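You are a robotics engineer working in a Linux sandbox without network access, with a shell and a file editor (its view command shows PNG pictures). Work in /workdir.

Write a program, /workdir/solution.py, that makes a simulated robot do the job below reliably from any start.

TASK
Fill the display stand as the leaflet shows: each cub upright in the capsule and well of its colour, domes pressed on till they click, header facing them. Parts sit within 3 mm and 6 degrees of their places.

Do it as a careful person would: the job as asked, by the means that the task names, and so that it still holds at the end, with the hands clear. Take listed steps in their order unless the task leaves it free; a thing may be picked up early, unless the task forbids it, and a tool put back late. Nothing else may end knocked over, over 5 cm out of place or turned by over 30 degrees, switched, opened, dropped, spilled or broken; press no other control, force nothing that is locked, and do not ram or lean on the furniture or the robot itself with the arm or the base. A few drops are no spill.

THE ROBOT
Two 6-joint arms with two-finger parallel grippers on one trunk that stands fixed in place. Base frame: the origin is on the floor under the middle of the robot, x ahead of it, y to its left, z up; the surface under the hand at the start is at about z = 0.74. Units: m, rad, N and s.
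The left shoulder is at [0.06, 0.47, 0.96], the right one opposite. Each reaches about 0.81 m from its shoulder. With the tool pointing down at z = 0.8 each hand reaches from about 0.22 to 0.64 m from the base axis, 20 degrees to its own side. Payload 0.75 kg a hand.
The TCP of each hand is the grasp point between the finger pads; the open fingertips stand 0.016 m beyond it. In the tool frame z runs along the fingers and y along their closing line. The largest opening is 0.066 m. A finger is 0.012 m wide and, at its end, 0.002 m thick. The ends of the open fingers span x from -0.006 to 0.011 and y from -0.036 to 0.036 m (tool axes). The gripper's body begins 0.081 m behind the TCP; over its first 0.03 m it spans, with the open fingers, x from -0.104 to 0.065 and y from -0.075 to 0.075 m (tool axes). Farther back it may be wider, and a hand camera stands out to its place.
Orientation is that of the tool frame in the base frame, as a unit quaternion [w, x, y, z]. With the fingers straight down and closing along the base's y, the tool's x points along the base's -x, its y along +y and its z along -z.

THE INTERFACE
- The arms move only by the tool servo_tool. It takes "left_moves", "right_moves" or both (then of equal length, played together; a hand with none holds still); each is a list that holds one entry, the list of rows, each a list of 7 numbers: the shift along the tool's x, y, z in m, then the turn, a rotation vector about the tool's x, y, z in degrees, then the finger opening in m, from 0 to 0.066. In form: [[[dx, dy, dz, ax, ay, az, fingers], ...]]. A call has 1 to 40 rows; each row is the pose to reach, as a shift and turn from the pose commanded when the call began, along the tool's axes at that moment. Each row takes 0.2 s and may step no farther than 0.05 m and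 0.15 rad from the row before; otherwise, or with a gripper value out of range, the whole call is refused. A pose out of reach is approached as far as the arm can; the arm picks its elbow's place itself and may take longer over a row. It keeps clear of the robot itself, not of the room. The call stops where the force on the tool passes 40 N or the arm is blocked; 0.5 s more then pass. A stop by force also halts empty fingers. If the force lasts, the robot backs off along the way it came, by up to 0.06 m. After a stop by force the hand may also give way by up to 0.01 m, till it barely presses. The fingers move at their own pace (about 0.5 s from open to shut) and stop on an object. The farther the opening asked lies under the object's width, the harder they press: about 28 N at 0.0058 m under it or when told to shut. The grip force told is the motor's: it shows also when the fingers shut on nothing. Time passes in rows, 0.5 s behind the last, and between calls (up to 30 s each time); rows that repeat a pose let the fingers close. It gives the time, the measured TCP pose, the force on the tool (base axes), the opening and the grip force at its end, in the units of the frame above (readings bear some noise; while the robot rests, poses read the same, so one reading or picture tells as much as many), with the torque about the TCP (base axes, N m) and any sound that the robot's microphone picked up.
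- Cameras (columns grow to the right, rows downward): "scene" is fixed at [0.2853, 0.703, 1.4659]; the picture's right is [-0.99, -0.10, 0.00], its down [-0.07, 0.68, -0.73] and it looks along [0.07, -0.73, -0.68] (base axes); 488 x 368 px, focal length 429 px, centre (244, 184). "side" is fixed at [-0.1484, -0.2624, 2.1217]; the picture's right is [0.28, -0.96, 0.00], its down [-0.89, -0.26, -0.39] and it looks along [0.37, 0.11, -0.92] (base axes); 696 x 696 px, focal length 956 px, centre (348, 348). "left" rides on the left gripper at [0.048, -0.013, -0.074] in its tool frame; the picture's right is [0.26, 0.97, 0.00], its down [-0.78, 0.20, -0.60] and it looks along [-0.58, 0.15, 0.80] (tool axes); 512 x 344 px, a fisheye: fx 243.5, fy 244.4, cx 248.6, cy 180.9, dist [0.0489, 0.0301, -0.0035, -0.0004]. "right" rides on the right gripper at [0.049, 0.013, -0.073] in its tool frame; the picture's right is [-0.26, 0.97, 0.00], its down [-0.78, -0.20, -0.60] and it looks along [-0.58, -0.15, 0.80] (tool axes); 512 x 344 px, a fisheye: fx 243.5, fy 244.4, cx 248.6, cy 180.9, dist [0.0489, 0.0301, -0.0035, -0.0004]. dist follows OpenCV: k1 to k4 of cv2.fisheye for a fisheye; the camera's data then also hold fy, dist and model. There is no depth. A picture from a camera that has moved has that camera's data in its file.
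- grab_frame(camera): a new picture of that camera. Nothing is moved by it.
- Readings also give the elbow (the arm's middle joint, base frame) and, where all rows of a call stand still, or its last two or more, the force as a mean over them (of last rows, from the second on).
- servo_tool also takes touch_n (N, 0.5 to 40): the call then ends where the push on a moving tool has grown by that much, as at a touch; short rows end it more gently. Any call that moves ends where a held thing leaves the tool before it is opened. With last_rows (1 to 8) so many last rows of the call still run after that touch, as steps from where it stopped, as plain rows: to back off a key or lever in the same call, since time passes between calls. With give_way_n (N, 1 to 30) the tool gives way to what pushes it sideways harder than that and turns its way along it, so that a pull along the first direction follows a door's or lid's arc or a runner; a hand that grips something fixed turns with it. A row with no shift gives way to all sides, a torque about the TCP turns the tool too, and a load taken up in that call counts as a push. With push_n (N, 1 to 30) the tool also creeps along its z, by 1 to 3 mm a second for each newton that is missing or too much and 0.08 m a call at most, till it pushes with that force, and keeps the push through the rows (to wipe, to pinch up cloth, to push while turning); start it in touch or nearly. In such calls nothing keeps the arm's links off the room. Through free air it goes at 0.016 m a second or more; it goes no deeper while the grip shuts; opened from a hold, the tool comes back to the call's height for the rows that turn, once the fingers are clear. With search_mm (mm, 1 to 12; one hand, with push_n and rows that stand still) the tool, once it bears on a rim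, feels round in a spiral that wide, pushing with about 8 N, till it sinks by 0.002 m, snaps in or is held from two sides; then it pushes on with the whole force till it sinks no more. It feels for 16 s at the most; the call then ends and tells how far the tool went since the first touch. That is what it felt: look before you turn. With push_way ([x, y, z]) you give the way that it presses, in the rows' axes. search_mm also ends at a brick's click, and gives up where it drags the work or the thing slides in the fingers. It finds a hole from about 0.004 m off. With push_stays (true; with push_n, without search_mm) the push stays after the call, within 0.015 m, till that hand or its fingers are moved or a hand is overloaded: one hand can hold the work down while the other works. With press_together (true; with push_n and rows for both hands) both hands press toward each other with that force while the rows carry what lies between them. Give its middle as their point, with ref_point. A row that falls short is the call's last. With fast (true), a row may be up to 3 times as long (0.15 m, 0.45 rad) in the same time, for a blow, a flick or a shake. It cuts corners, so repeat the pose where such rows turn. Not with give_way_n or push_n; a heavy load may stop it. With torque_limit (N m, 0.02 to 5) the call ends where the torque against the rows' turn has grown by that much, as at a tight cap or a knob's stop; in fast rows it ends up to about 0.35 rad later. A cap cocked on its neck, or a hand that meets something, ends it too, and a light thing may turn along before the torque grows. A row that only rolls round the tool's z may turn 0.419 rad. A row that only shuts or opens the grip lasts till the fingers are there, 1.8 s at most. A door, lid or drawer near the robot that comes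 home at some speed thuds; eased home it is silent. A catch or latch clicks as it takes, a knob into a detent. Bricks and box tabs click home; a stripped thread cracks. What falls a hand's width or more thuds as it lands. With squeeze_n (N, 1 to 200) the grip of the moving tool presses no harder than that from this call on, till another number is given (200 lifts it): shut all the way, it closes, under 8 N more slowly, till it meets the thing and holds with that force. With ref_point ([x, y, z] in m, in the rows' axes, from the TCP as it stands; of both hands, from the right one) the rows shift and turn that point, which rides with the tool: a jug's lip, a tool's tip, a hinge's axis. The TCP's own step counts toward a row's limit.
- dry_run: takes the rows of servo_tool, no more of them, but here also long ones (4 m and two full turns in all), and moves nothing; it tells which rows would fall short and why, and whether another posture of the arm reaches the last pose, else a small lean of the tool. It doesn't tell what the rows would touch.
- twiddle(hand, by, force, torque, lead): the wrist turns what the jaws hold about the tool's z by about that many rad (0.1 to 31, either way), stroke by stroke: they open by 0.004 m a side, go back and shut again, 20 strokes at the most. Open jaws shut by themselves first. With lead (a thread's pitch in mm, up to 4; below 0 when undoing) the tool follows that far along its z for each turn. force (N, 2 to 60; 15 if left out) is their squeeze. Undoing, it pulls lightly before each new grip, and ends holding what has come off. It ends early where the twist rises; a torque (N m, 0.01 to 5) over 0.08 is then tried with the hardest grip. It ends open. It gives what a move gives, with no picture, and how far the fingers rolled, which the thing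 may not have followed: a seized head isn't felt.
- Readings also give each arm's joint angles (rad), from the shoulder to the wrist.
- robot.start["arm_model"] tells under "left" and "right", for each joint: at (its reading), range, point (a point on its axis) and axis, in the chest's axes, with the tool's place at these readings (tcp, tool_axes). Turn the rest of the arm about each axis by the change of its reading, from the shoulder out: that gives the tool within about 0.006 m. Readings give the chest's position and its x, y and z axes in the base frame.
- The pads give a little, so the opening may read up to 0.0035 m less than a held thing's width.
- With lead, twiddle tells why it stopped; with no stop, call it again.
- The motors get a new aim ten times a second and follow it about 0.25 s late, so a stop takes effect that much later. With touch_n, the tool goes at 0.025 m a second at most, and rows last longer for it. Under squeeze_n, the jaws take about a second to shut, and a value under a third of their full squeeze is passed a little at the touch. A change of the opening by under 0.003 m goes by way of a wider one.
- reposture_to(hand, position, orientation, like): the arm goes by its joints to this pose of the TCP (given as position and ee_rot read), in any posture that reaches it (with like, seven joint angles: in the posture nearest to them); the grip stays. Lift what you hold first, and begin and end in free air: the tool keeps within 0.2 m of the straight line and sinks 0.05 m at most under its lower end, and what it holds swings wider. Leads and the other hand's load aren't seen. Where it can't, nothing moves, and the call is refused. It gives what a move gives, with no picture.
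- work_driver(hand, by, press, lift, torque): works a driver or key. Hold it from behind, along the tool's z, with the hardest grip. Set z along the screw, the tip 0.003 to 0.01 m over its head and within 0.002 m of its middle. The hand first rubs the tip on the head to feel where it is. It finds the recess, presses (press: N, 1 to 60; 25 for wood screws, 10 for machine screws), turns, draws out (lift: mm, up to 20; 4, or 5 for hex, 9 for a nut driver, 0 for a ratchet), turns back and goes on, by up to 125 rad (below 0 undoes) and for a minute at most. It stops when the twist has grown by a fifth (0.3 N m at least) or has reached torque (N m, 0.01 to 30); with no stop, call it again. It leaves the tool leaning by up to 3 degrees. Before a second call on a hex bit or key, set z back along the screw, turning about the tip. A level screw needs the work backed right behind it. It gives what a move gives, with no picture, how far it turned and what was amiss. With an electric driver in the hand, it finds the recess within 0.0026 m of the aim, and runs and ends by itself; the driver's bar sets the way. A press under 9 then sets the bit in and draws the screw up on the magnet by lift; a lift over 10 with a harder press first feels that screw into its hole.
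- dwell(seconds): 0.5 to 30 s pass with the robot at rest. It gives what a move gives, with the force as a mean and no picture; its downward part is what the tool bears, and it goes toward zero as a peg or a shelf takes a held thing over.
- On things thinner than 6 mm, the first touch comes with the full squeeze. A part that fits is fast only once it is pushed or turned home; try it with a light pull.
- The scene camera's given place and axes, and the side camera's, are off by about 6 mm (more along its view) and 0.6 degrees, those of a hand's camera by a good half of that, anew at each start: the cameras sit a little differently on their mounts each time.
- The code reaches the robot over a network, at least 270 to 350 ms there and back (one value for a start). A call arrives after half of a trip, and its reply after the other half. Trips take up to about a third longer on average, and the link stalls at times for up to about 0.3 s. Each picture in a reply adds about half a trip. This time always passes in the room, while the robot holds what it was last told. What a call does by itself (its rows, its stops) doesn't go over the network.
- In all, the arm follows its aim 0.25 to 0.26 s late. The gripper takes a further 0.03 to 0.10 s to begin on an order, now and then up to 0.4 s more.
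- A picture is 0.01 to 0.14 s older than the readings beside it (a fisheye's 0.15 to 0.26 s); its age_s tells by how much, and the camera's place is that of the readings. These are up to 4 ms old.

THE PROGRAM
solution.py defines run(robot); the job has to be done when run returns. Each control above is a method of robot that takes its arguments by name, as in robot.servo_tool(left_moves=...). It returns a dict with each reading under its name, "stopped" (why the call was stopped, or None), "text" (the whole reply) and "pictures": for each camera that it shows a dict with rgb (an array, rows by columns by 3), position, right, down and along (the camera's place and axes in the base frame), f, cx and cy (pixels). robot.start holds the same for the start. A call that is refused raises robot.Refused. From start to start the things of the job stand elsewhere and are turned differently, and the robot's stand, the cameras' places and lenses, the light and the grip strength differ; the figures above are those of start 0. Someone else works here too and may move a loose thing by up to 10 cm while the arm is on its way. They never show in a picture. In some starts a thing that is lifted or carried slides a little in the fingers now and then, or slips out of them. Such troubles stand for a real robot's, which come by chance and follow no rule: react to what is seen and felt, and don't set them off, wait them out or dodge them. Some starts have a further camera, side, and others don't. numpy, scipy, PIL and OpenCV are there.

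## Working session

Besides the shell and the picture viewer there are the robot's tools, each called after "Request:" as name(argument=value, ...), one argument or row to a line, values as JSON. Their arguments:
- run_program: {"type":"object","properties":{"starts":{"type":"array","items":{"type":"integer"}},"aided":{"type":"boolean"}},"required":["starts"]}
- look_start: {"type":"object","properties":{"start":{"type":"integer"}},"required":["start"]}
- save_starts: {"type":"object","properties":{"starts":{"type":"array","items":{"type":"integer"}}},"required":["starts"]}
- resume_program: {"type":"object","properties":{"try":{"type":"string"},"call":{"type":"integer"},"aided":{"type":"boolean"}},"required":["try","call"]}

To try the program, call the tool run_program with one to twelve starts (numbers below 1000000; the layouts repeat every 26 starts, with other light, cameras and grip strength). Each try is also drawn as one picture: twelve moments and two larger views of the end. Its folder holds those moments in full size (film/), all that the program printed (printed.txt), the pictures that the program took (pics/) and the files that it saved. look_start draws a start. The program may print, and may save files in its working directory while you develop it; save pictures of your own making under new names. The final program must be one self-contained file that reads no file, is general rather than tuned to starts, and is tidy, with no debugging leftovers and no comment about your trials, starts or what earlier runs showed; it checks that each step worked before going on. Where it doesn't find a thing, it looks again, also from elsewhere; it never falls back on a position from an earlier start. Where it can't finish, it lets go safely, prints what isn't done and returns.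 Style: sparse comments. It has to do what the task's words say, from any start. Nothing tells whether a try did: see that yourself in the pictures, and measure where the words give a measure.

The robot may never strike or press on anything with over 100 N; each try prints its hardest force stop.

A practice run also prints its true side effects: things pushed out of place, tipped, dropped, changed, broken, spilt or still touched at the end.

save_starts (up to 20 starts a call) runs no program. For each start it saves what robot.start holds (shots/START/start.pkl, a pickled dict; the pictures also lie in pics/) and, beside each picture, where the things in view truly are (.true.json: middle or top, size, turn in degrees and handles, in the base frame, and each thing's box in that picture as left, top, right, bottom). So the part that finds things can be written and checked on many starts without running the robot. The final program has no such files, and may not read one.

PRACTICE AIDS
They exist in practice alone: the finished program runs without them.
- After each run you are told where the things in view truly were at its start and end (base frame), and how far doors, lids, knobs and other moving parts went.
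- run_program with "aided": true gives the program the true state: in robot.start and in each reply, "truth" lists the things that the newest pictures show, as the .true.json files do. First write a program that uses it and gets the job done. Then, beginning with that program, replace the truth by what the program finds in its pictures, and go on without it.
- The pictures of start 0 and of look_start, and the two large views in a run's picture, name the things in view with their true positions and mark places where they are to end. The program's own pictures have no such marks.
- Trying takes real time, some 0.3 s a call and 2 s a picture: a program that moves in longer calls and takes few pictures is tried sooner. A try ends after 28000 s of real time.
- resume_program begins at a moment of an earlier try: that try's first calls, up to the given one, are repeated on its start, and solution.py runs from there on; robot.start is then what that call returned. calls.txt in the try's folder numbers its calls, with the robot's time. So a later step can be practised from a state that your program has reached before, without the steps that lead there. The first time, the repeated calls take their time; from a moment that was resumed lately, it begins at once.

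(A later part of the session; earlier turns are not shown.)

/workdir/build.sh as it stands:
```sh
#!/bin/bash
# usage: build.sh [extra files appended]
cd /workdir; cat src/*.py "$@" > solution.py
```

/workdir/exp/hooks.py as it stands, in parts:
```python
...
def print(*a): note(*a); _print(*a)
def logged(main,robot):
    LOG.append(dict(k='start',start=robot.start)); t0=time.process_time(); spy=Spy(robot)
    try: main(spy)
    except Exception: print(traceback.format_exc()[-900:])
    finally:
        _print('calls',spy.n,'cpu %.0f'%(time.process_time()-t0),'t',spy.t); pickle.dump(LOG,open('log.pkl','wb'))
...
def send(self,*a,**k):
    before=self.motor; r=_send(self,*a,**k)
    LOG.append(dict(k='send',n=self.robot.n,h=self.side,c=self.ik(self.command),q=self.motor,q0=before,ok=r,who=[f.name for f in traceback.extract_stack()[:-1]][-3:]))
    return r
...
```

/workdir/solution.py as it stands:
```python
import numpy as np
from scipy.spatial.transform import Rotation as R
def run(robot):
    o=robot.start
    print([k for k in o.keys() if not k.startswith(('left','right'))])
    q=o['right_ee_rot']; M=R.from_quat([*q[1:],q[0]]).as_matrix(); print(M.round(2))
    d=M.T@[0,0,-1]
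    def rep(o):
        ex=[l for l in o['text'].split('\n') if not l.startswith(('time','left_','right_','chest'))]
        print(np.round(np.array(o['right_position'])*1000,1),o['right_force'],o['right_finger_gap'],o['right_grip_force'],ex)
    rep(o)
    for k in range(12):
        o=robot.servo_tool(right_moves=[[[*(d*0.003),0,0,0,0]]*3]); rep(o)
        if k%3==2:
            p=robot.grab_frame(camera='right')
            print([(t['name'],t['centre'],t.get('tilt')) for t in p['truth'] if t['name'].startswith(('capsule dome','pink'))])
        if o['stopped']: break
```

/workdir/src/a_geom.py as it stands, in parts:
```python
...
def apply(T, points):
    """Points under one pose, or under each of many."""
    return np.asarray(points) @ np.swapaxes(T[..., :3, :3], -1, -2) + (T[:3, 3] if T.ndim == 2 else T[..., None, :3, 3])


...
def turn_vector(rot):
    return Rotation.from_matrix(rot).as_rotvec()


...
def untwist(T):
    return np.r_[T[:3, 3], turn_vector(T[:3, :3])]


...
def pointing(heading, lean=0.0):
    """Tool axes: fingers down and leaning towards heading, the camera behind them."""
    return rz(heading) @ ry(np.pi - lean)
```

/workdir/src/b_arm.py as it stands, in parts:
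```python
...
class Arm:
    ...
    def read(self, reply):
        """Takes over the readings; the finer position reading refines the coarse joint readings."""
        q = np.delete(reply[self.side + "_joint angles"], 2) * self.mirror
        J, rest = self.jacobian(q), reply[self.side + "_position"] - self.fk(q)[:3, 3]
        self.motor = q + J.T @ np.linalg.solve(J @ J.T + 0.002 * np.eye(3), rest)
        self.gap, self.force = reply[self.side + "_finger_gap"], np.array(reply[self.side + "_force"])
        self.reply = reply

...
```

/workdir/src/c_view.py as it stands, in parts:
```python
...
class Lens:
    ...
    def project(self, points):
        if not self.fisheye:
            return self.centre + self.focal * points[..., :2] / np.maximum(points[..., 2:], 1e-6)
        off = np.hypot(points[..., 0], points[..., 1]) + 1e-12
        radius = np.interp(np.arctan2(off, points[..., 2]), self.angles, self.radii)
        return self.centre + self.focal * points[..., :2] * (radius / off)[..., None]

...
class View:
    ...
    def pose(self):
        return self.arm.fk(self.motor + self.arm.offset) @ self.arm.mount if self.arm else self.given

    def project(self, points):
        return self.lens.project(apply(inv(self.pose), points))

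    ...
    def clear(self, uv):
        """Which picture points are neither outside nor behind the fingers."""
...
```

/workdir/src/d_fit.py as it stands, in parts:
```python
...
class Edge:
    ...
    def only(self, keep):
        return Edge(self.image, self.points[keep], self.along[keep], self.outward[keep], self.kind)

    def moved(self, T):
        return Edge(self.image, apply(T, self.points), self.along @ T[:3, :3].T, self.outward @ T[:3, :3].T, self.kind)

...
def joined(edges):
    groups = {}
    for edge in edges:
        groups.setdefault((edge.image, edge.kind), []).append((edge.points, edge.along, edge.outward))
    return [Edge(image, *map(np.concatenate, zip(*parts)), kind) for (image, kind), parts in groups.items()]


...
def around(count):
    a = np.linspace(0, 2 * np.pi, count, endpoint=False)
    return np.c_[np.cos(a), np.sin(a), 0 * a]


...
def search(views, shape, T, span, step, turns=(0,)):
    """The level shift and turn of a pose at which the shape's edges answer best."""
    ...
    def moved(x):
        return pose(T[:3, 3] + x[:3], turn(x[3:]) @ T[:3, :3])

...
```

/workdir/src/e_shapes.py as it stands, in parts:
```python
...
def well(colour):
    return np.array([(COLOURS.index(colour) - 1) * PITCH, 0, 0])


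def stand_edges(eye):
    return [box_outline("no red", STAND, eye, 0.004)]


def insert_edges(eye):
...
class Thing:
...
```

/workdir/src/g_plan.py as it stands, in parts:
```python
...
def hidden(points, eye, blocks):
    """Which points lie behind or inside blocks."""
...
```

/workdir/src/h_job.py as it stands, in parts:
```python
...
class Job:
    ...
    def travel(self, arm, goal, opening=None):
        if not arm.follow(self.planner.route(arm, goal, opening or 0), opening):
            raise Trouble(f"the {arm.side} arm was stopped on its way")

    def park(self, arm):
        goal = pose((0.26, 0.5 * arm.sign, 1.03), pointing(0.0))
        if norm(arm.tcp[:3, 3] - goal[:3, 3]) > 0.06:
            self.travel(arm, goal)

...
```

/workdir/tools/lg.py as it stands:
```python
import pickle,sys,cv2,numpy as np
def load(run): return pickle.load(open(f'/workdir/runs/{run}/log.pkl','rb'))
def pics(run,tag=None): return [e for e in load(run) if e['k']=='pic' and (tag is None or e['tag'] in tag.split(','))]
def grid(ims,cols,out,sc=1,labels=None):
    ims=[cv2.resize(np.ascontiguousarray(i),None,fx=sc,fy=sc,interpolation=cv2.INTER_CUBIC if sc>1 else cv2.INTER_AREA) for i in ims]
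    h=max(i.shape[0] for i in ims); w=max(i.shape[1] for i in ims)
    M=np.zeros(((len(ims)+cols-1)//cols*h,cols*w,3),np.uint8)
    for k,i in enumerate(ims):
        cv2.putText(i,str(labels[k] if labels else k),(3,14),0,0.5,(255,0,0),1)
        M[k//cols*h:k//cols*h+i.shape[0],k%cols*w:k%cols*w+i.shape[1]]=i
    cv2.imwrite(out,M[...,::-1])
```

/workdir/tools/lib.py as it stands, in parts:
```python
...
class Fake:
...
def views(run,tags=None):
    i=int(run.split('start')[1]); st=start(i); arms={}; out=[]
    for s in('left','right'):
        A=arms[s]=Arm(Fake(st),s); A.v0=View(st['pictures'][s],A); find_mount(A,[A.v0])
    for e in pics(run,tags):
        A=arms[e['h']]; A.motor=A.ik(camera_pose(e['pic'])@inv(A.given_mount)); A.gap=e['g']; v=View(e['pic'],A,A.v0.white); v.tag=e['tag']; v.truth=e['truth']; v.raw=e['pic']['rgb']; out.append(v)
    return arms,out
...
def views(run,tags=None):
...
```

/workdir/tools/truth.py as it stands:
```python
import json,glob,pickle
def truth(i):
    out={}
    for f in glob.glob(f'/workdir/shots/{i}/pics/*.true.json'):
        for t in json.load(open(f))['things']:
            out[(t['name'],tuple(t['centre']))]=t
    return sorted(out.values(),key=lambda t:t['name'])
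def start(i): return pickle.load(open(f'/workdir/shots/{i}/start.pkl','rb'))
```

View /workdir/v/a.png

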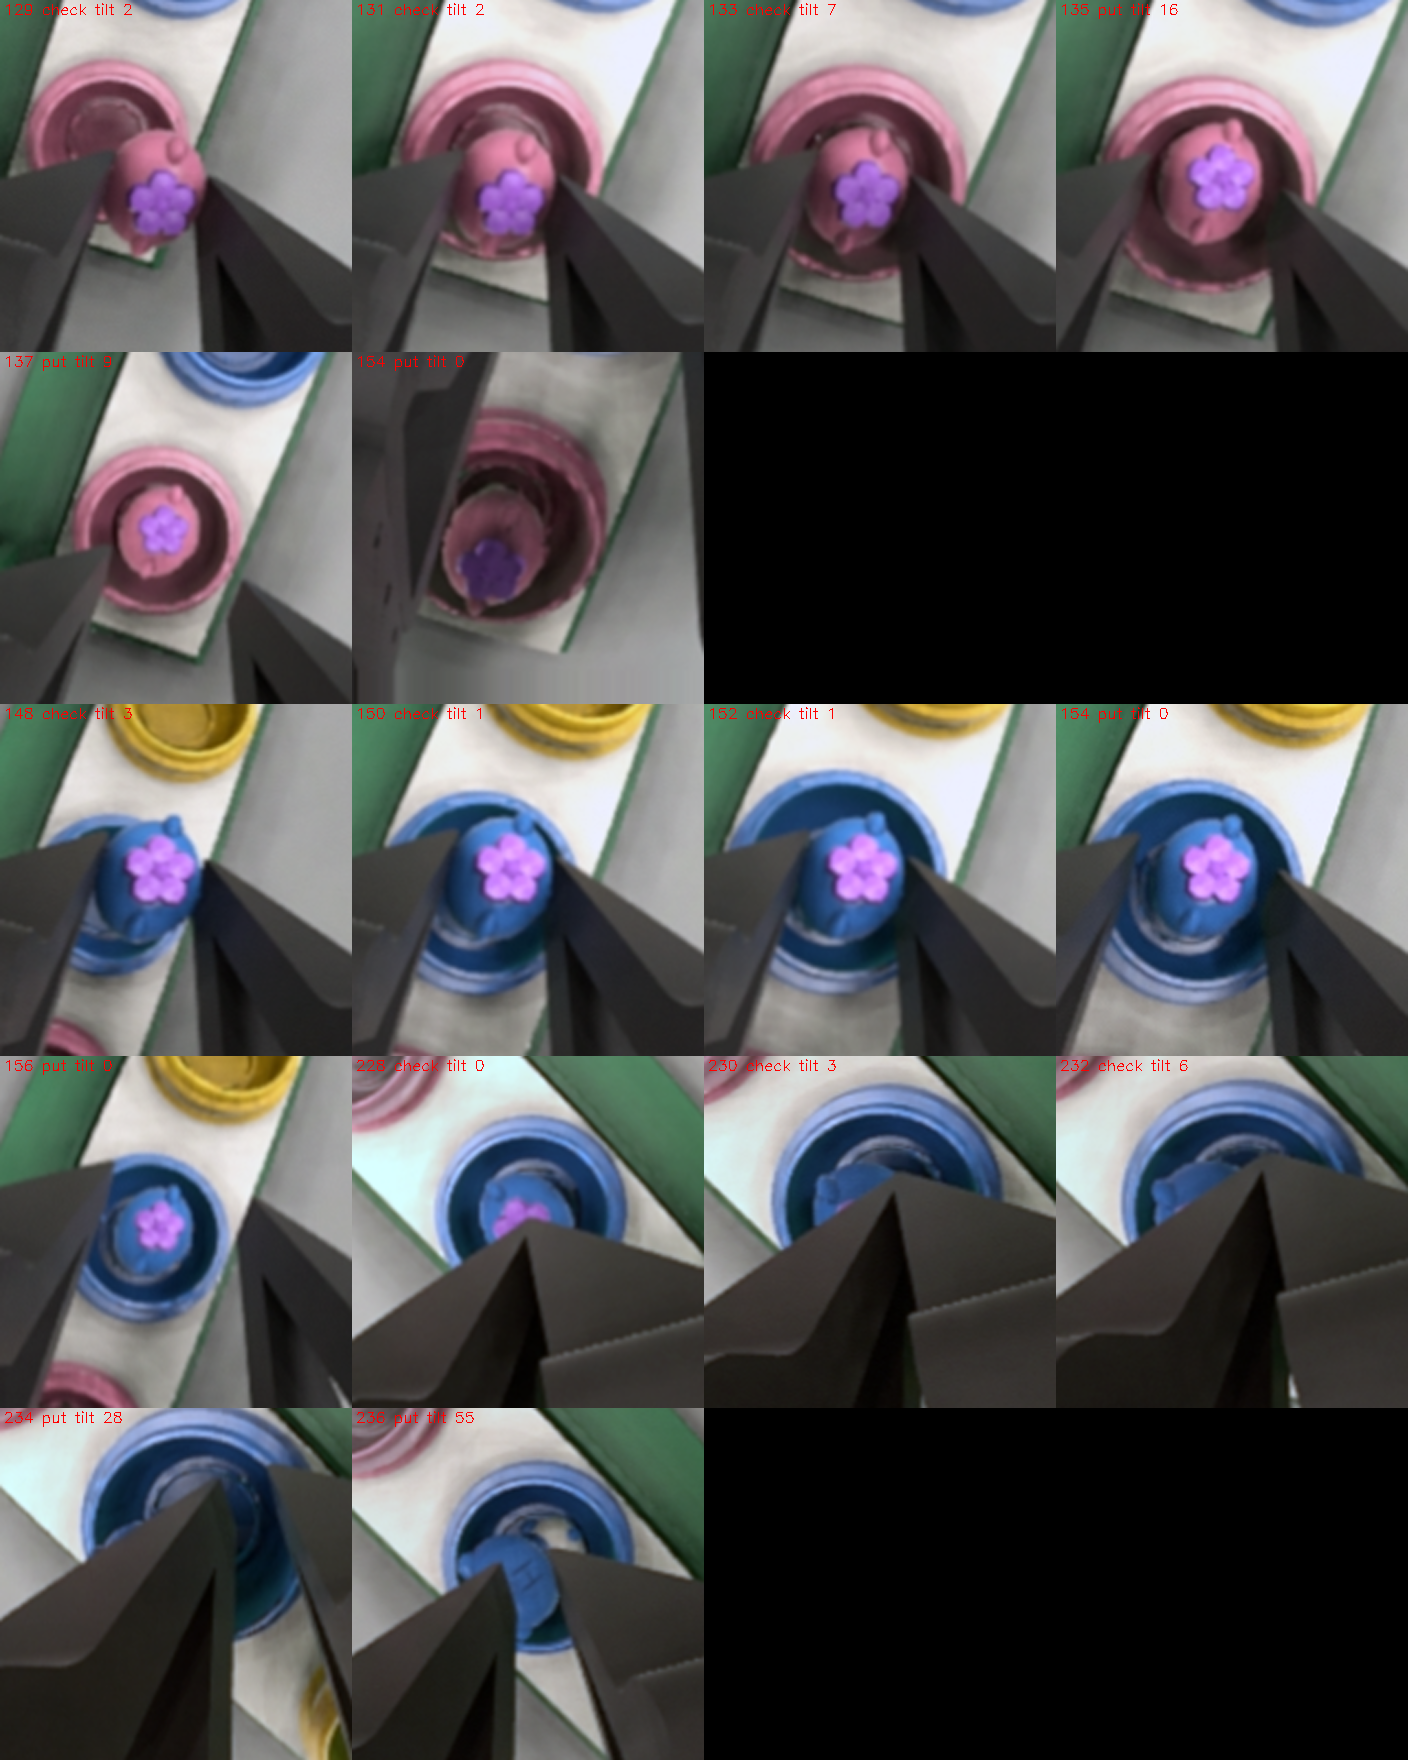

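```bash
cd /workdir && cat > exp/e10.py <<'EOF'
def main(robot):
    job=Job(robot); job.park(job.arms[0]); A=job.arms[1]; D=[]
    for (x,y,z,h,l) in [(0.42,-0.3,0.86,20,0),(0.45,-0.05,0.86,-40,25),(0.3,-0.35,0.86,120,10)]:
        job.travel(A,pose((x,y,z),pointing(h*DEG,l*DEG)))
        c0=A.ik(A.command); rows=[]
        seq=[(-2,1),(0,1),(0,3),(0,3),(.3,1),(.3,4),(.6,4)]+[(.6-.3*k,4) for k in range(1,10)]+[(-2.1,4)]+[(-2.1+.3*k,4) for k in range(1,10)]
        for d,n in seq:
            A.send([A.fk(c0+d*DEG)]*n); rows.append(np.r_[d,n,(A.motor-c0)/DEG])
        D.append(np.array(rows))
    pickle.dump(D,open('d.pkl','wb'))
def run(robot): logged(main,robot)
EOF
./build.sh exp/hooks.py exp/e10.py
```

```text
(no output)
```

Request:
run_program(
  starts=[24],
  aided=true,
)

```text
start 24: the program ran to its end; ended at 143 s after 83 calls; force stops 0; side effects: none; picture: runs/018_start24/film.png
truly, at the start (base frame, m): display stand middle [0.438, -0.004, 0.759], turned -88.0 degrees; well insert middle [0.302, 0.024, 0.747], turned -80.0 degrees; header card middle [0.638, 0.28, 0.801], turned -81.0 degrees; pink capsule cup middle [0.457, -0.198, 0.751], turned -26.0 degrees; pink cub middle [0.548, -0.026, 0.758], turned 146.0 degrees; blue capsule cup middle [0.329, -0.163, 0.751], turned 103.0 degrees; blue cub middle [0.297, 0.341, 0.758], turned -76.0 degrees; yellow capsule cup middle [0.297, -0.284, 0.751], turned 97.0 degrees; yellow cub middle [0.545, 0.115, 0.758], turned 142.0 degrees; capsule dome middle [0.376, -0.354, 0.759], turned -98.0 degrees; capsule dome middle [0.587, -0.109, 0.755], turned 154.0 degrees; capsule dome middle [0.49, -0.38, 0.759], turned -101.0 degrees; cub tray middle [0.394, 0.298, 0.748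], turned -65.0 degrees; capsule tray middle [0.456, -0.326, 0.748], turned -98.0 degrees; card holder middle [0.637, 0.28, 0.752], turned -81.0 degrees
truly, at the end (base frame, m): display stand middle [0.438, -0.004, 0.759], turned -88.0 degrees; well insert middle [0.302, 0.024, 0.747], turned -80.0 degrees; header card middle [0.638, 0.28, 0.801], turned -81.0 degrees; pink capsule cup middle [0.457, -0.198, 0.751], turned -26.0 degrees; pink cub middle [0.548, -0.026, 0.758], turned 146.0 degrees; blue capsule cup middle [0.329, -0.163, 0.751], turned 103.0 degrees; blue cub middle [0.297, 0.341, 0.758], turned -76.0 degrees; yellow capsule cup middle [0.297, -0.284, 0.751], turned 97.0 degrees; yellow cub middle [0.545, 0.115, 0.758], turned 142.0 degrees; capsule dome middle [0.376, -0.354, 0.759], turned -98.0 degrees; capsule dome middle [0.587, -0.109, 0.755], turned 154.0 degrees; capsule dome middle [0.49, -0.38, 0.759], turned -101.0 degrees; capsule tray middle [0.456, -0.326, 0.748], turned -98.0 degrees; road wheel middle [0.405, 0.649, 0.751], turned -90.0 degrees; cub tray middle [0.394, 0.298, 0.748], turned -65.0 degrees; collar middle [0.404, 0.708, 0.75], turned -90.0 degrees
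calls 83 cpu 1 t 142.5
```

```bash
cd /workdir && python3 -c "
import pickle,numpy as np,glob
D=pickle.load(open(sorted(glob.glob('runs/*/d.pkl'))[-1],'rb'))
for k in range(len(D[0])): print('%4.1f %d'%tuple(D[0][k,:2]),' | '.join(' '.join('%5.2f'%x for x in d[k,2:]) for d in D))"
```

```text
-2.0 1 -2.05 -1.03 -1.58 -0.96 -1.53 -2.30 | -1.94 -0.07 -2.51 -1.52 -1.05 -2.09 | -1.67 -1.62 -1.28 -0.96 -1.62 -2.03
 0.0 1 -0.15 -0.21 -0.74  0.41 -0.03 -0.75 | -0.04 -0.01 -0.76  0.02  0.08 -0.49 | -0.26 -0.64 -0.17  0.46 -0.26 -0.94
 0.0 3 -0.17 -0.15 -0.62  0.52 -0.00 -0.75 | -0.03 -0.01 -0.56  0.08  0.04 -0.37 | -0.23 -0.60 -0.11  0.48 -0.22 -0.83
 0.0 3 -0.16 -0.14 -0.57  0.53 -0.05 -0.75 | -0.03  0.02 -0.54  0.08  0.05 -0.37 | -0.26 -0.60 -0.04  0.58 -0.25 -0.83
 0.3 1 -0.08  0.04 -0.26  0.91  0.19 -0.35 |  0.02  0.21 -0.32  0.18  0.41  0.09 | -0.08 -0.17  0.12  0.98  0.17 -0.54
 0.3 4 -0.08  0.03 -0.16  0.97  0.19 -0.35 |  0.08  0.40 -0.31  0.20  0.68  0.09 | -0.06 -0.17  0.18  1.00  0.14 -0.54
 0.6 4  0.31  0.40  0.07  1.08  0.70 -0.06 |  0.31  0.66 -0.31  0.79  1.02  0.09 |  0.60  0.06  0.47  1.15  0.33  0.03
 0.3 4  0.30  0.40  0.09  1.07  0.71 -0.06 |  0.30  0.74 -0.49  0.69  1.27  0.09 |  0.59  0.12  0.49  1.06  0.27 -0.02
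 0.0 4  0.32  0.41  0.04  0.57  0.39 -0.06 |  0.30  0.74 -0.51  0.40  0.55  0.03 |  0.27  0.12  0.45  1.08  0.02 -0.54
-0.3 4  0.08  0.40 -0.05  0.28 -0.04 -0.29 | -0.04  0.75 -1.19  0.07  0.61 -0.37 | -0.08 -0.11  0.29  0.64 -0.52 -0.83
-0.6 4 -0.35  0.25 -0.35  0.17 -0.42 -0.58 | -0.35  0.75 -1.28 -0.20 -0.22 -0.60 | -0.36 -0.27  0.14  0.35 -0.75 -1.17
-0.9 4 -0.58 -0.09 -0.38 -0.28 -0.61 -0.98 | -0.70  0.70 -1.49 -0.51 -0.46 -0.89 | -0.44 -0.65 -0.07 -0.15 -1.14 -1.17
-1.2 4 -0.85 -0.39 -0.62 -0.51 -1.13 -1.15 | -0.94  0.36 -1.77 -0.78 -0.97 -1.17 | -0.97 -0.91 -0.48 -0.21 -1.34 -1.63
-1.5 4 -1.29 -0.65 -0.92 -0.81 -1.22 -1.50 | -1.28  0.29 -2.02 -0.92 -0.87 -1.58 | -1.14 -1.23 -0.62 -0.72 -1.86 -1.86
-1.8 4 -1.46 -0.99 -1.23 -0.90 -1.69 -2.07 | -1.57 -0.14 -2.47 -1.52 -1.49 -1.80 | -1.52 -1.35 -1.12 -0.77 -1.94 -2.26
-2.1 4 -1.82 -1.26 -1.59 -1.22 -1.77 -2.18 | -1.88 -0.20 -2.77 -1.59 -1.35 -2.21 | -1.76 -1.85 -1.26 -1.12 -2.20 -2.37
-2.1 4 -1.80 -1.28 -1.67 -1.32 -1.74 -2.18 | -1.89 -0.28 -2.80 -1.71 -1.40 -2.21 | -1.77 -1.88 -1.31 -1.12 -2.22 -2.37
-1.8 4 -1.81 -1.32 -1.69 -1.33 -1.82 -2.18 | -1.89 -0.46 -2.11 -1.71 -1.86 -2.21 | -1.80 -1.85 -1.39 -1.14 -2.16 -2.37
-1.5 4 -1.83 -1.34 -1.64 -0.82 -1.49 -2.18 | -1.70 -0.45 -2.22 -1.56 -1.06 -1.69 | -1.78 -1.89 -1.33 -0.44 -1.70 -2.43
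-1.2 4 -1.46 -1.35 -1.30 -0.56 -1.37 -2.07 | -1.54 -0.49 -1.90 -1.00 -0.88 -1.58 | -1.30 -1.67 -1.21 -0.40 -1.52 -1.97
-0.9 4 -1.28 -1.28 -1.05 -0.17 -0.83 -1.55 | -1.20 -0.46 -1.90 -0.79 -0.49 -1.40 | -0.86 -1.46 -0.92 -0.32 -1.21 -1.46
-0.6 4 -0.99 -1.02 -0.74  0.11 -0.60 -1.55 | -0.81 -0.43 -1.39 -0.74 -0.26 -1.17 | -0.73 -0.95 -0.69  0.14 -0.66 -1.05
-0.3 4 -0.60 -0.87 -0.36  0.39 -0.54 -0.87 | -0.68 -0.25 -1.28 -0.21  0.17 -0.77 | -0.59 -0.81 -0.30  0.59 -0.75 -1.05
 0.0 4 -0.30 -0.41 -0.15  0.52 -0.02 -0.69 | -0.33  0.22 -0.42 -0.09  0.53 -0.20 | -0.15 -0.52 -0.01  0.89 -0.52 -0.65
 0.3 4  0.03 -0.18  0.17  0.91  0.00 -0.18 | -0.08  0.27 -0.44  0.47  0.49  0.03 |  0.25 -0.14  0.32  1.17  0.01 -0.42
 0.6 4  0.43  0.17  0.31  0.97  0.58  0.05 |  0.33  0.58 -0.03  0.69  0.94  0.20 |  0.54  0.22  0.52  1.26  0.17 -0.14
```

```bash
cd /workdir && export OMP_NUM_THREADS=1; cat > v/t2.py <<'EOF'
exec(open('/workdir/tools/lib.py').read())
L=load('018_start24'); A=Arm(Fake(L[0]['start']),'right')
S=[e for e in L if e['k']=='send' and e['h']=='right']; C={e['n']:e for e in L if e['k']=='call'}
f=lambda v,s=1000:' '.join('%5.1f'%(x*s) for x in v)
for e in S[28:54]:
    c,m=A.fk(e['c']),A.fk(e['q']); o=C[e['n']]['o']; q=np.delete(o['right_joint angles'],2)
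    w=o['right_ee_rot']; R=Rotation.from_quat([*w[1:],w[0]]).as_matrix()
    print(f(c[:3,3]-m[:3,3]),'|',f(turn_vector(c[:3,:3]@m[:3,:3].T),1/DEG),'| fk-read',f(A.fk(q)[:3,3]-o['right_position']),'|',f(turn_vector(A.fk(q)[:3,:3]@R.T),1/DEG),'|',f(o['right_force'],1))
EOF
python3 v/t2.py
```

```text
  3.9   2.1  17.7 |   1.6  -1.7   0.3 | fk-read   0.1  -0.6  -0.3 |  -0.1   0.0   0.0 |  -0.7   0.0  -5.3
 -1.8  -2.0  -4.0 |  -0.4   0.3  -0.4 | fk-read   0.1   0.3   0.1 |   0.0  -0.1   0.0 |   2.8   3.8   3.8
 -1.2  -1.6  -2.8 |  -0.4   0.1  -0.3 | fk-read   0.1   0.1   0.1 |   0.0   0.0  -0.0 |   3.0   3.8   2.2
 -1.1  -1.5  -2.4 |  -0.3   0.1  -0.3 | fk-read   0.2   0.2   0.5 |   0.0   0.0  -0.0 |   2.2   3.1   2.4
 -3.6   0.2  -4.2 |  -0.4   0.4   0.1 | fk-read  -0.2  -0.2  -0.3 |  -0.0   0.1   0.0 |  -1.4  -2.8   2.4
 -2.4   0.9  -2.3 |  -0.0   0.1   0.2 | fk-read   0.3  -0.6  -0.0 |  -0.1   0.1  -0.1 |  -5.3  -8.3   1.7
 -2.8  -0.1  -3.8 |  -0.3  -0.0   0.0 | fk-read  -0.6   0.3  -0.9 |  -0.1   0.1   0.1 |   2.9   3.1   2.4
  1.6   0.3   0.7 |   0.3  -0.6   0.3 | fk-read  -0.4   0.7   0.1 |   0.1   0.0   0.1 | -11.5 -17.1   0.0
  3.9  -1.6   5.2 |   0.4  -0.7   0.0 | fk-read  -0.5   0.5   0.0 |   0.1   0.1  -0.0 |  -5.0  -5.5  -1.0
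  3.6  -1.1   6.3 |   0.7  -0.8   0.1 | fk-read  -0.0   0.1   0.2 |   0.0   0.0   0.1 |  -8.4  -9.8  -1.9
  3.4  -1.6  10.5 |   0.6  -0.9  -0.0 | fk-read   0.4   0.0   0.3 |  -0.0  -0.0  -0.1 |   8.1  12.5  -1.7
  3.5  -0.5  13.5 |   0.9  -1.1   0.0 | fk-read  -0.3   0.3  -0.4 |  -0.1   0.0   0.1 |   8.4  13.0  -2.8
  3.5  -1.7  13.3 |   0.7  -1.0  -0.1 | fk-read   0.1  -0.0  -0.3 |   0.1   0.0  -0.1 |  13.0  18.8  -2.3
  4.7  -0.1  16.2 |   1.2  -1.5   0.1 | fk-read  -0.5   0.3  -0.6 |   0.0   0.1   0.1 |  -1.6  -1.4  -5.3
  2.9  -1.4  13.7 |   0.9  -1.0  -0.1 | fk-read   0.1  -0.2   0.4 |   0.1   0.0   0.0 |   9.0  15.5  -3.7
  4.3  -0.3  16.6 |   1.3  -1.5   0.1 | fk-read   0.0   0.4  -0.0 |   0.1   0.0  -0.0 |  -2.3  -0.6  -4.9
  3.7  -0.3  15.4 |   1.2  -1.3   0.0 | fk-read  -0.2   0.2   0.1 |   0.1  -0.0   0.1 |   4.3   5.9  -3.0
 -0.1   0.9  12.1 |   0.9  -0.7  -0.3 | fk-read  -0.4  -0.1  -0.2 |  -0.1   0.2   0.0 |  14.7  20.0  -0.8
 -1.5   1.9   6.7 |   0.7  -0.4   0.2 | fk-read  -0.8   0.2  -0.1 |  -0.0   0.0   0.1 |   3.8   4.6  -1.9
 -2.3   1.7   3.8 |   0.3  -0.4   0.2 | fk-read   0.3  -0.4  -0.2 |  -0.0   0.0   0.1 |  10.0  12.8   0.6
 -2.9   0.6  -0.6 |  -0.0  -0.1   0.0 | fk-read  -0.2   0.1   0.0 |   0.0   0.1   0.1 |   1.3   0.7   0.6
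 -2.9   0.5  -2.6 |   0.0   0.2  -0.2 | fk-read  -0.4   0.2  -0.3 |  -0.0   0.1   0.0 |   4.4   5.6   3.0
 -3.8   0.8  -4.4 |  -0.3   0.1   0.2 | fk-read   0.0   0.4   0.7 |   0.1  -0.1   0.2 |   2.4   3.1   3.4
 -2.4   2.9  -0.2 |   0.4  -0.1   0.4 | fk-read   0.3  -0.5  -0.1 |   0.0   0.1  -0.1 | -11.5 -18.1  -0.9
 -3.7   0.4  -3.8 |  -0.5   0.1   0.2 | fk-read  -0.0   0.8   0.8 |   0.2  -0.1   0.0 |   3.5   3.9   3.1
 -2.5   0.5  -3.3 |  -0.2   0.0   0.1 | fk-read  -0.4   0.1  -0.6 |  -0.0   0.1  -0.0 |  -2.7  -6.1   1.5
```

```bash
cd /workdir && export OMP_NUM_THREADS=1; cat > v/t2.py <<'EOF'
exec(open('/workdir/tools/lib.py').read())
L=load('018_start24'); A=Arm(Fake(L[0]['start']),'right')
S=[e for e in L if e['k']=='send' and e['h']=='right']; C={e['n']:e for e in L if e['k']=='call'}
f=lambda v,s=1000,p='%5.2f':' '.join(p%(x*s) for x in v)
def J6(q):
    T=A.fk(q); return np.array([np.r_[(A.fk(q+1e-5*e)-T)[:3,3],turn_vector(A.fk(q+1e-5*e)[:3,:3]@T[:3,:3].T)] for e in np.eye(6)]).T/1e-5
prev=S[27]
for e in S[28:54]:
    o=C[e['n']]['o']; tau=J6(e['q']).T@np.r_[o['right_force'],o['right_wrist_torque']]
    x=untwist(inv(A.fk(prev['c']))@A.fk(e['c'])); prev=e
    print('lead',f(e['c']-e['q'],1/DEG),'| tau',f(-tau,1),'| row',f(x[:3]),f(x[3:],1/DEG))
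print(np.degrees(e['q']))
EOF
python3 v/t2.py
```

```text
lead -0.06 -1.93  0.51 -0.48 -0.95  0.09 | tau -0.10 -3.13 -1.71 -0.75 -0.17 -0.17 | row -36.56 16.69 -19.90 -4.97 -1.51  1.32
lead  0.04  0.01  0.76 -0.02 -0.08  0.49 | tau -0.44  2.55  2.09  0.53  0.89  0.14 | row 36.64 -19.15 17.38  4.97  1.51 -1.32
lead  0.03  0.01  0.56 -0.08 -0.04  0.37 | tau -0.33  1.61  1.61  0.40  0.88  0.14 | row  0.00  0.00  0.00  0.00  0.00  0.00
lead  0.03 -0.02  0.54 -0.08 -0.05  0.37 | tau -0.40  1.62  1.43  0.38  0.66  0.15 | row  0.00  0.00  0.00  0.00  0.00  0.00
lead  0.28  0.09  0.62  0.12 -0.11  0.21 | tau  0.40  1.14  0.08  0.33 -0.53  0.05 | row  5.31 -2.78  2.84  0.76  0.19 -0.20
lead  0.22 -0.10  0.61  0.10 -0.38  0.21 | tau  0.96  0.07 -1.63  0.20 -1.87 -0.02 | row  0.00  0.00  0.00  0.00  0.00  0.00
lead  0.29 -0.06  0.91 -0.19 -0.42  0.51 | tau -0.09  1.66  1.50  0.47  0.71  0.16 | row  5.26 -2.79  2.86  0.76  0.18 -0.19
lead -0.00 -0.44  0.79 -0.39 -0.97  0.21 | tau  1.69 -2.06 -4.59 -0.36 -3.97  0.01 | row -5.26  2.73 -2.91 -0.76 -0.18  0.19
lead -0.30 -0.74  0.51 -0.40 -0.55 -0.03 | tau  0.19 -1.34 -1.97 -0.49 -1.51 -0.15 | row -5.31  2.72 -2.90 -0.76 -0.19  0.20
lead -0.26 -1.05  0.89 -0.37 -0.91  0.07 | tau  0.36 -2.22 -3.26 -0.67 -2.39 -0.12 | row -5.35  2.71 -2.88 -0.75 -0.20  0.20
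lead -0.25 -1.35  0.68 -0.40 -0.38  0.00 | tau -1.36  0.49  2.79 -0.18  2.89 -0.13 | row -5.40  2.69 -2.86 -0.75 -0.21  0.20
lead -0.20 -1.60  0.59 -0.39 -0.44 -0.01 | tau -1.58 -0.13  2.55 -0.27  3.03 -0.06 | row -5.45  2.68 -2.85 -0.75 -0.22  0.20
lead -0.26 -1.56  0.57 -0.42 -0.23 -0.03 | tau -2.04  0.76  4.25 -0.11  4.49 -0.07 | row -5.50  2.67 -2.83 -0.75 -0.23  0.20
lead -0.22 -1.79  0.52 -0.58 -0.63  0.08 | tau -0.07 -3.06 -1.84 -0.72 -0.22 -0.11 | row -5.55  2.65 -2.81 -0.74 -0.24  0.20
lead -0.23 -1.66  0.67 -0.28 -0.31  0.00 | tau -2.59 -0.71  2.59 -0.43  3.50 -0.03 | row -5.59  2.63 -2.79 -0.74 -0.25  0.20
lead -0.22 -1.90  0.67 -0.51 -0.75  0.11 | tau -0.65 -2.84 -1.72 -0.84 -0.24 -0.13 | row -5.64  2.62 -2.78 -0.73 -0.26  0.20
lead -0.21 -1.82  0.70 -0.39 -0.70  0.11 | tau -0.56 -1.24  0.52 -0.31  1.33 -0.07 | row -0.00  0.00 -0.00 -0.00  0.00  0.00
lead  0.09 -1.34  0.31 -0.09  0.06  0.41 | tau -2.30  1.39  4.80  0.26  4.82  0.16 | row  5.64 -2.67  2.72  0.73  0.26 -0.20
lead  0.20 -1.05  0.72  0.06 -0.44  0.19 | tau -0.36 -0.49  0.80  0.02  1.31 -0.02 | row  5.60 -2.69  2.74  0.74  0.25 -0.20
lead  0.34 -0.71  0.70 -0.20 -0.32  0.38 | tau -1.15  1.53  3.45  0.41  3.10  0.14 | row  5.55 -2.71  2.75  0.74  0.24 -0.20
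lead  0.30 -0.44  1.00 -0.11 -0.41  0.50 | tau  0.07  0.47  0.47  0.27  0.35  0.17 | row  5.50 -2.72  2.77  0.75  0.23 -0.20
lead  0.21 -0.17  0.79  0.14 -0.34  0.57 | tau -0.51  2.20  2.28  0.48  1.31  0.15 | row  5.45 -2.74  2.79  0.75  0.22 -0.20
lead  0.38 -0.05  0.98 -0.09 -0.47  0.47 | tau -0.32  2.19  1.74  0.44  0.69  0.13 | row  5.40 -2.75  2.81  0.75  0.21 -0.20
lead  0.33 -0.22  0.42  0.09 -0.53  0.20 | tau  2.21 -2.56 -4.99 -0.10 -4.15  0.05 | row  5.36 -2.76  2.83  0.75  0.20 -0.20
lead  0.38  0.03  0.74 -0.17 -0.19  0.27 | tau -0.26  2.27  2.06  0.56  1.06  0.19 | row  5.31 -2.78  2.84  0.76  0.19 -0.20
lead  0.27  0.02  0.63 -0.09 -0.34  0.40 | tau  1.03  0.22 -1.01  0.33 -1.21  0.13 | row  5.26 -2.79  2.86  0.76  0.18 -0.19
[ 55.887  54.96   44.262 -24.311  85.424  98.893]
```

```bash
cd /workdir && cat > exp/e10.py <<'EOF'
def main(robot):
    job=Job(robot); job.park(job.arms[0]); A=job.arms[1]; D=[]
    job.travel(A,pose((0.45,-0.1,0.9),pointing(40*DEG,0)))
    def go(tag,row,n=3):
        q0=A.motor; p0=A.fk(q0)
        A.read(robot.servo_tool(right_moves=[[[*row,0.066]]*n])); x=untwist(inv(p0)@A.fk(A.motor))
        D.append('%-8s'%tag+' '.join('%5.2f'%v for v in np.r_[x[:3]*1000,x[3:]/DEG])+' | '+' '.join('%5.2f'%v for v in (A.motor-q0)/DEG)+' | '+' '.join('%5.1f'%v for v in A.force))
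    go('z20',[0,0,.02,0,0,0])
    for k in range(3): go('0',[0]*6)
    for k in range(5): go('z.4',[0,0,.0004,0,0,0])
    for k in range(5): go('z.6',[0,0,.0006,0,0,0])
    for k in range(6): go('z3',[0,0,.003,0,0,0])
    for k in range(4): go('z3.4',[0,0,.0034,0,0,0])
    go('x20',[.02,0,0,0,0,0])
    for k in range(6): go('x1',[.001,0,0,0,0,0])
    go('rx',[0,0,0,3,0,0])
    for k in range(5): go('rx.3',[0,0,0,.3,0,0])
    open('d.txt','w').write('\n'.join(D))
def run(robot): logged(main,robot)
EOF
./build.sh exp/hooks.py exp/e10.py
```

```text
(no output)
```

Request:
run_program(
  starts=[24],
  aided=true,
)

```text
start 24: the program ran to its end; ended at 62 s after 39 calls; force stops 0; side effects: none; picture: runs/019_start24/film.png
truly, at the start (base frame, m): display stand middle [0.438, -0.004, 0.759], turned -88.0 degrees; well insert middle [0.302, 0.024, 0.747], turned -80.0 degrees; header card middle [0.638, 0.28, 0.801], turned -81.0 degrees; pink capsule cup middle [0.457, -0.198, 0.751], turned -26.0 degrees; pink cub middle [0.548, -0.026, 0.758], turned 146.0 degrees; blue capsule cup middle [0.329, -0.163, 0.751], turned 103.0 degrees; blue cub middle [0.297, 0.341, 0.758], turned -76.0 degrees; yellow capsule cup middle [0.297, -0.284, 0.751], turned 97.0 degrees; yellow cub middle [0.545, 0.115, 0.758], turned 142.0 degrees; capsule dome middle [0.376, -0.354, 0.759], turned -98.0 degrees; capsule dome middle [0.587, -0.109, 0.755], turned 154.0 degrees; capsule dome middle [0.49, -0.38, 0.759], turned -101.0 degrees; cub tray middle [0.394, 0.298, 0.748], turned -65.0 degrees; capsule tray middle [0.456, -0.326, 0.748], turned -98.0 degrees; card holder middle [0.637, 0.28, 0.752], turned -81.0 degrees
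truly, at the end (base frame, m): display stand middle [0.438, -0.004, 0.759], turned -88.0 degrees; well insert middle [0.302, 0.024, 0.747], turned -80.0 degrees; header card middle [0.638, 0.28, 0.801], turned -81.0 degrees; pink capsule cup middle [0.457, -0.198, 0.751], turned -26.0 degrees; pink cub middle [0.548, -0.026, 0.758], turned 146.0 degrees; blue capsule cup middle [0.329, -0.163, 0.751], turned 103.0 degrees; blue cub middle [0.297, 0.341, 0.758], turned -76.0 degrees; yellow capsule cup middle [0.297, -0.284, 0.751], turned 97.0 degrees; yellow cub middle [0.545, 0.115, 0.758], turned 142.0 degrees; capsule dome middle [0.376, -0.354, 0.759], turned -98.0 degrees; capsule dome middle [0.587, -0.109, 0.755], turned 154.0 degrees; capsule dome middle [0.49, -0.38, 0.759], turned -101.0 degrees; capsule tray middle [0.456, -0.326, 0.748], turned -98.0 degrees; leaflet middle [0.768, -0.07, 0.873], turned -82.0 degrees; road wheel middle [0.405, 0.649, 0.751], turned -90.0 degrees; cub tray middle [0.394, 0.298, 0.748], turned -65.0 degrees
calls 39 cpu 1 t 61.6
```

```bash
cd /workdir && cat $(ls runs/*/d.txt | tail -1)
```

```text
z20     -4.45 -0.60 13.87  0.13 -0.81 -0.01 | -0.02  1.01  0.86 -0.18 -2.67  0.00 |   1.5   2.5   4.4
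0        0.21 -0.09  0.40  0.01  0.05  0.01 | -0.01  0.01  0.05 -0.00 -0.01  0.00 |   1.7   1.7   3.4
0        0.30  0.25  0.30 -0.04  0.06 -0.00 |  0.01 -0.00  0.06  0.05  0.00  0.00 |   0.5   1.1   3.4
0        0.20 -0.09  0.30  0.01  0.06  0.01 | -0.01  0.02  0.03 -0.00  0.02  0.00 |  -0.2   1.2   3.6
z.4     -0.35 -0.04  0.40 -0.00 -0.11  0.01 | -0.01  0.01  0.06 -0.00 -0.18  0.00 |   2.5   2.6   3.5
z.4      0.14 -0.01  0.40  0.00  0.06  0.00 | -0.00  0.04  0.01 -0.00  0.02  0.00 |   1.1   1.5   3.6
z.4     -0.36 -0.18  0.60 -0.00 -0.13  0.02 | -0.02  0.01  0.11 -0.01 -0.24  0.00 |   1.4   2.1   3.5
z.4      0.28 -0.03  0.40  0.01  0.08  0.00 | -0.00  0.02  0.04 -0.00  0.02  0.00 |   1.8   1.8   3.4
z.4      0.01 -0.00  0.40  0.00  0.03  0.00 |  0.00  0.04  0.00 -0.00 -0.02  0.00 |   1.2   1.7   2.9
z.6      0.01 -0.00  0.40 -0.00 -0.02  0.00 |  0.00  0.00  0.07  0.00 -0.10  0.00 |   0.5   0.8   2.7
z.6     -0.21  0.09  0.71 -0.01 -0.06 -0.01 |  0.01  0.03  0.07  0.00 -0.17  0.00 |   2.0   1.9   4.0
z.6      0.14 -0.01  0.40  0.00  0.05  0.00 | -0.00  0.03  0.02 -0.00  0.00  0.00 |   1.5   0.6   4.0
z.6     -0.33  0.10  0.60 -0.01 -0.11 -0.01 |  0.01  0.02  0.08  0.00 -0.21  0.00 |   1.8   1.9   4.8
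z.6      0.99 -0.09  2.20  0.01  0.18  0.00 | -0.00  0.03  0.37 -0.00 -0.23  0.00 |   2.0   2.3   2.2
z3      -0.25  0.02  1.90  0.03 -0.10 -0.02 |  0.01  0.09  0.21 -0.04 -0.39  0.00 |   0.2  -1.0   2.7
z3       0.09  0.06  2.39  0.00  0.07 -0.01 |  0.01  0.17  0.15  0.00 -0.26  0.00 |   1.3   0.6   3.0
z3      -0.26  0.02  2.61 -0.01 -0.11  0.00 |  0.00  0.12  0.28  0.00 -0.52  0.00 |   1.6   1.7   3.9
z3      -0.06 -0.21  3.10  0.01  0.03  0.02 | -0.02  0.22  0.20 -0.01 -0.40  0.00 |   1.4   1.3   3.0
z3      -0.46  0.25  2.61 -0.01 -0.07 -0.02 |  0.02  0.22  0.11  0.01 -0.40  0.00 |   1.8   1.8   2.8
z3       0.81 -0.15  4.09  0.01  0.14  0.01 | -0.01  0.18  0.47 -0.00 -0.51  0.00 |   1.9   2.9   4.0
z3.4    -0.61  0.12  2.60 -0.01 -0.17 -0.01 |  0.01  0.18  0.19  0.00 -0.53  0.00 |   2.2   2.2   4.1
z3.4    -0.26 -0.12  3.50  0.00 -0.04  0.01 | -0.01  0.26  0.21 -0.00 -0.51  0.00 |   1.5   2.2   4.8
z3.4     0.10 -0.08  3.30  0.01  0.05  0.01 | -0.01  0.25  0.20 -0.00 -0.39  0.00 |   2.1   1.4   3.8
z3.4     0.18  0.12  3.70 -0.00  0.04 -0.01 |  0.01  0.25  0.26  0.00 -0.47  0.00 |   1.8   1.4   4.2
x20     22.44 -1.40 14.90  0.10  1.55  0.01 |  0.00 -2.51  7.76  0.00 -3.70  0.00 |  12.5  11.7  -3.1
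x1       1.15  0.18 -0.18 -0.01 -0.02 -0.02 |  0.02 -0.26  0.44  0.01 -0.21  0.00 |  12.4  11.4  -3.4
x1       0.85 -0.07 -0.58 -0.00 -0.06  0.00 | -0.00 -0.26  0.36 -0.00 -0.16  0.00 |  11.1  11.0  -3.1
x1       1.70 -0.01  0.23 -0.00  0.03 -0.01 |  0.01 -0.30  0.61  0.00 -0.28  0.00 |  11.7  10.5  -2.5
x1       0.51  0.03  0.01 -0.00  0.02 -0.00 |  0.01 -0.08  0.16  0.00 -0.05  0.00 |  11.4  10.9  -3.6
x1       1.13 -0.10 -0.28 -0.00 -0.04  0.00 | -0.00 -0.28  0.45 -0.00 -0.22  0.00 |  12.7  10.3  -3.1
x1       0.50  0.03 -0.38 -0.00 -0.02 -0.00 |  0.01 -0.14  0.19  0.00 -0.06  0.00 |  12.6  11.0  -3.7
rx       0.68 -0.49 -0.20  2.73 -0.04 -0.08 |  1.01 -0.04  0.07 -2.91  0.16  2.01 |   8.3   8.5  -3.7
rx.3    -0.20 -0.70 -0.17  0.53 -0.08 -0.05 |  0.13 -0.01 -0.01 -0.57 -0.00  0.29 |   8.8   8.8  -3.4
rx.3     0.08  0.06 -0.10 -0.00  0.01  0.11 |  0.01 -0.02  0.01  0.00  0.01  0.11 |   8.1   7.1  -2.4
rx.3    -0.02 -0.30 -0.29  0.59 -0.08  0.08 |  0.20 -0.04  0.04 -0.64 -0.00  0.52 |   5.9   4.9  -3.4
rx.3     0.21  0.04 -0.20  0.00  0.03 -0.01 |  0.01 -0.04  0.03  0.00  0.04  0.00 |   5.8   5.8  -3.0
rx.3    -0.07 -0.08 -0.29  0.47 -0.10  0.03 |  0.18 -0.05  0.05 -0.52 -0.04  0.40 |   8.3   7.4  -2.8
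```

```bash
cd /workdir && export OMP_NUM_THREADS=1
cat > v/cupfit.py <<'EOF'
exec(open('/workdir/tools/lib.py').read())
S=[]
for run in ['016_start2','016_start24','016_start15']:
    L=load(run); arms,V=views(run); P=[e for e in L if e['k']=='pic']
    for e,v in zip(P,V):
        v.arm.offset=e['off']; st={(a,b):(T,m) for a,b,T,m in e['state']}
        if not st['insert',''][1] or e['n']<60 or e['n']>185: continue
        things=[Thing(*s[:3]) for s in e['state'] if s[2] is not None]
        ins=[t for t in things if t.kind=='insert'][0]; stand=[t for t in things if t.kind=='stand'][0]
        if norm(v.pose[:3,3]-ins.T[:3,3])>0.22: continue
        blocks=np.concatenate([t.blocks() for t in things if t.kind in('cup','cub')]); rel=inv(ins.T)@stand.T
        def shape(eye):
            E=insert_edges(eye)+[x.moved(rel) for x in stand_edges(apply(inv(rel),eye))]
            return joined([x.only(~hidden(apply(ins.T,x.points),apply(ins.T,eye),blocks)) for x in E])
        T=search([v],shape,ins.T,.006,.001); T,q,t=fit([v],shape,T,(.01,.01,.01,.01,.01,.05),(4,3,2))
        if q<.75 or len(t[0][0])<60: continue
        for c in COLOURS:
            tt={t['name']:t for t in e['truth']}
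            cup=tt.get(c+' capsule cup')
            if cup and st['cup',c][1] and cup['tilt']<1 and abs(cup['centre'][2]-.765)<.0015:
                Tc=T@pose(well(c)+.006*UP); uv=v.project(apply(Tc,.0245*around(24)+.02*UP))
                cub=st['cub',c][0]
                if v.clear(uv).mean()>.7: S.append((run,e['n'],c,v.lens,inv(v.pose)@Tc,v.rgb,v.clear(np.stack(np.meshgrid(range(512),range(344)),-1)),norm(cub[:2,3]-Tc[:2,3])>.03))
pickle.dump([s[:3]+(s[3].__dict__,)+s[4:] for s in S],open('v/cups.pkl','wb'))
for s in S: e=inv(s[4])[:3,3]; print(s[0],s[1],s[2],'dist %.0f elev %.0f'%(norm(e)*1000,np.degrees(np.arcsin(e[2]/norm(e)))),s[-1],end=' ; ')
EOF
python3 v/cupfit.py
```

```text
016_start2 76 pink dist 97 elev 42 True ; 016_start2 78 pink dist 128 elev 54 True ; 016_start2 90 pink dist 161 elev 67 True ; 016_start2 96 blue dist 106 elev 79 True ; 016_start2 98 blue dist 130 elev 84 True ; 016_start2 115 yellow dist 104 elev 80 True ; 016_start2 117 yellow dist 141 elev 84 True ; 016_start2 129 pink dist 179 elev 82 False ; 016_start2 135 pink dist 138 elev 79 False ; 016_start2 137 pink dist 174 elev 82 False ; 016_start2 148 yellow dist 198 elev 63 True ; 016_start2 150 yellow dist 169 elev 58 True ; 016_start2 152 yellow dist 159 elev 56 True ; 016_start2 154 yellow dist 158 elev 56 True ; 016_start2 156 yellow dist 193 elev 62 True ; 016_start24 76 pink dist 118 elev 83 True ; 016_start24 78 pink dist 157 elev 85 True ; 016_start24 95 blue dist 113 elev 54 True ; 016_start24 97 blue dist 149 elev 63 True ; 016_start24 108 pink dist 244 elev 36 True ; 016_start24 108 blue dist 194 elev 48 True ; 016_start24 110 pink dist 225 elev 29 True ; 016_start24 110 blue dist 170 elev 41 True ; 016_start24 116 pink dist 242 elev 35 True ; 016_start24 116 blue dist 190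 elev 47 True ; 016_start24 116 yellow dist 153 elev 66 True ; 016_start24 119 pink dist 221 elev 44 True ; 016_start24 121 pink dist 206 elev 37 True ; 016_start24 126 pink dist 224 elev 43 True ; 016_start24 141 pink dist 203 elev 34 True ; 016_start24 148 pink dist 166 elev 72 False ; 016_start24 156 pink dist 153 elev 73 False ; 016_start24 167 blue dist 175 elev 82 False ; 016_start24 167 yellow dist 182 elev 72 True ; 016_start24 173 pink dist 153 elev 56 False ; 016_start24 175 pink dist 187 elev 64 False ; 016_start24 175 blue dist 169 elev 84 False ; 016_start24 175 yellow dist 177 elev 72 True ; 016_start15 78 pink dist 113 elev 83 True ; 016_start15 80 pink dist 144 elev 84 True ; 016_start15 97 blue dist 111 elev 77 True ; 016_start15 99 blue dist 147 elev 80 True ; 016_start15 110 blue dist 172 elev 72 True ; 016_start15 130 pink dist 166 elev 72 False ; 016_start15 130 blue dist 175 elev 65 True ; 016_start15 132 pink dist 129 elev 70 False ; 016_start15 132 blue dist 139 elev 60 True ; 016_start15 134 blue dist 132 elev 57 True ; 016_start15 138 blue dist 170 elev 64 True ; 016_start15 138 yellow dist 203 elev 49 True ; 016_start15 158 blue dist 166 elev 80 False ; 016_start15 170 yellow dist 183 elev 78 False ; 016_start15 172 yellow dist 136 elev 80 False ; 016_start15 176 blue dist 156 elev 52 False ; 016_start15 178 blue dist 185 elev 60 False ; 016_start15 178 yellow dist 163 elev 80 False ; 
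```

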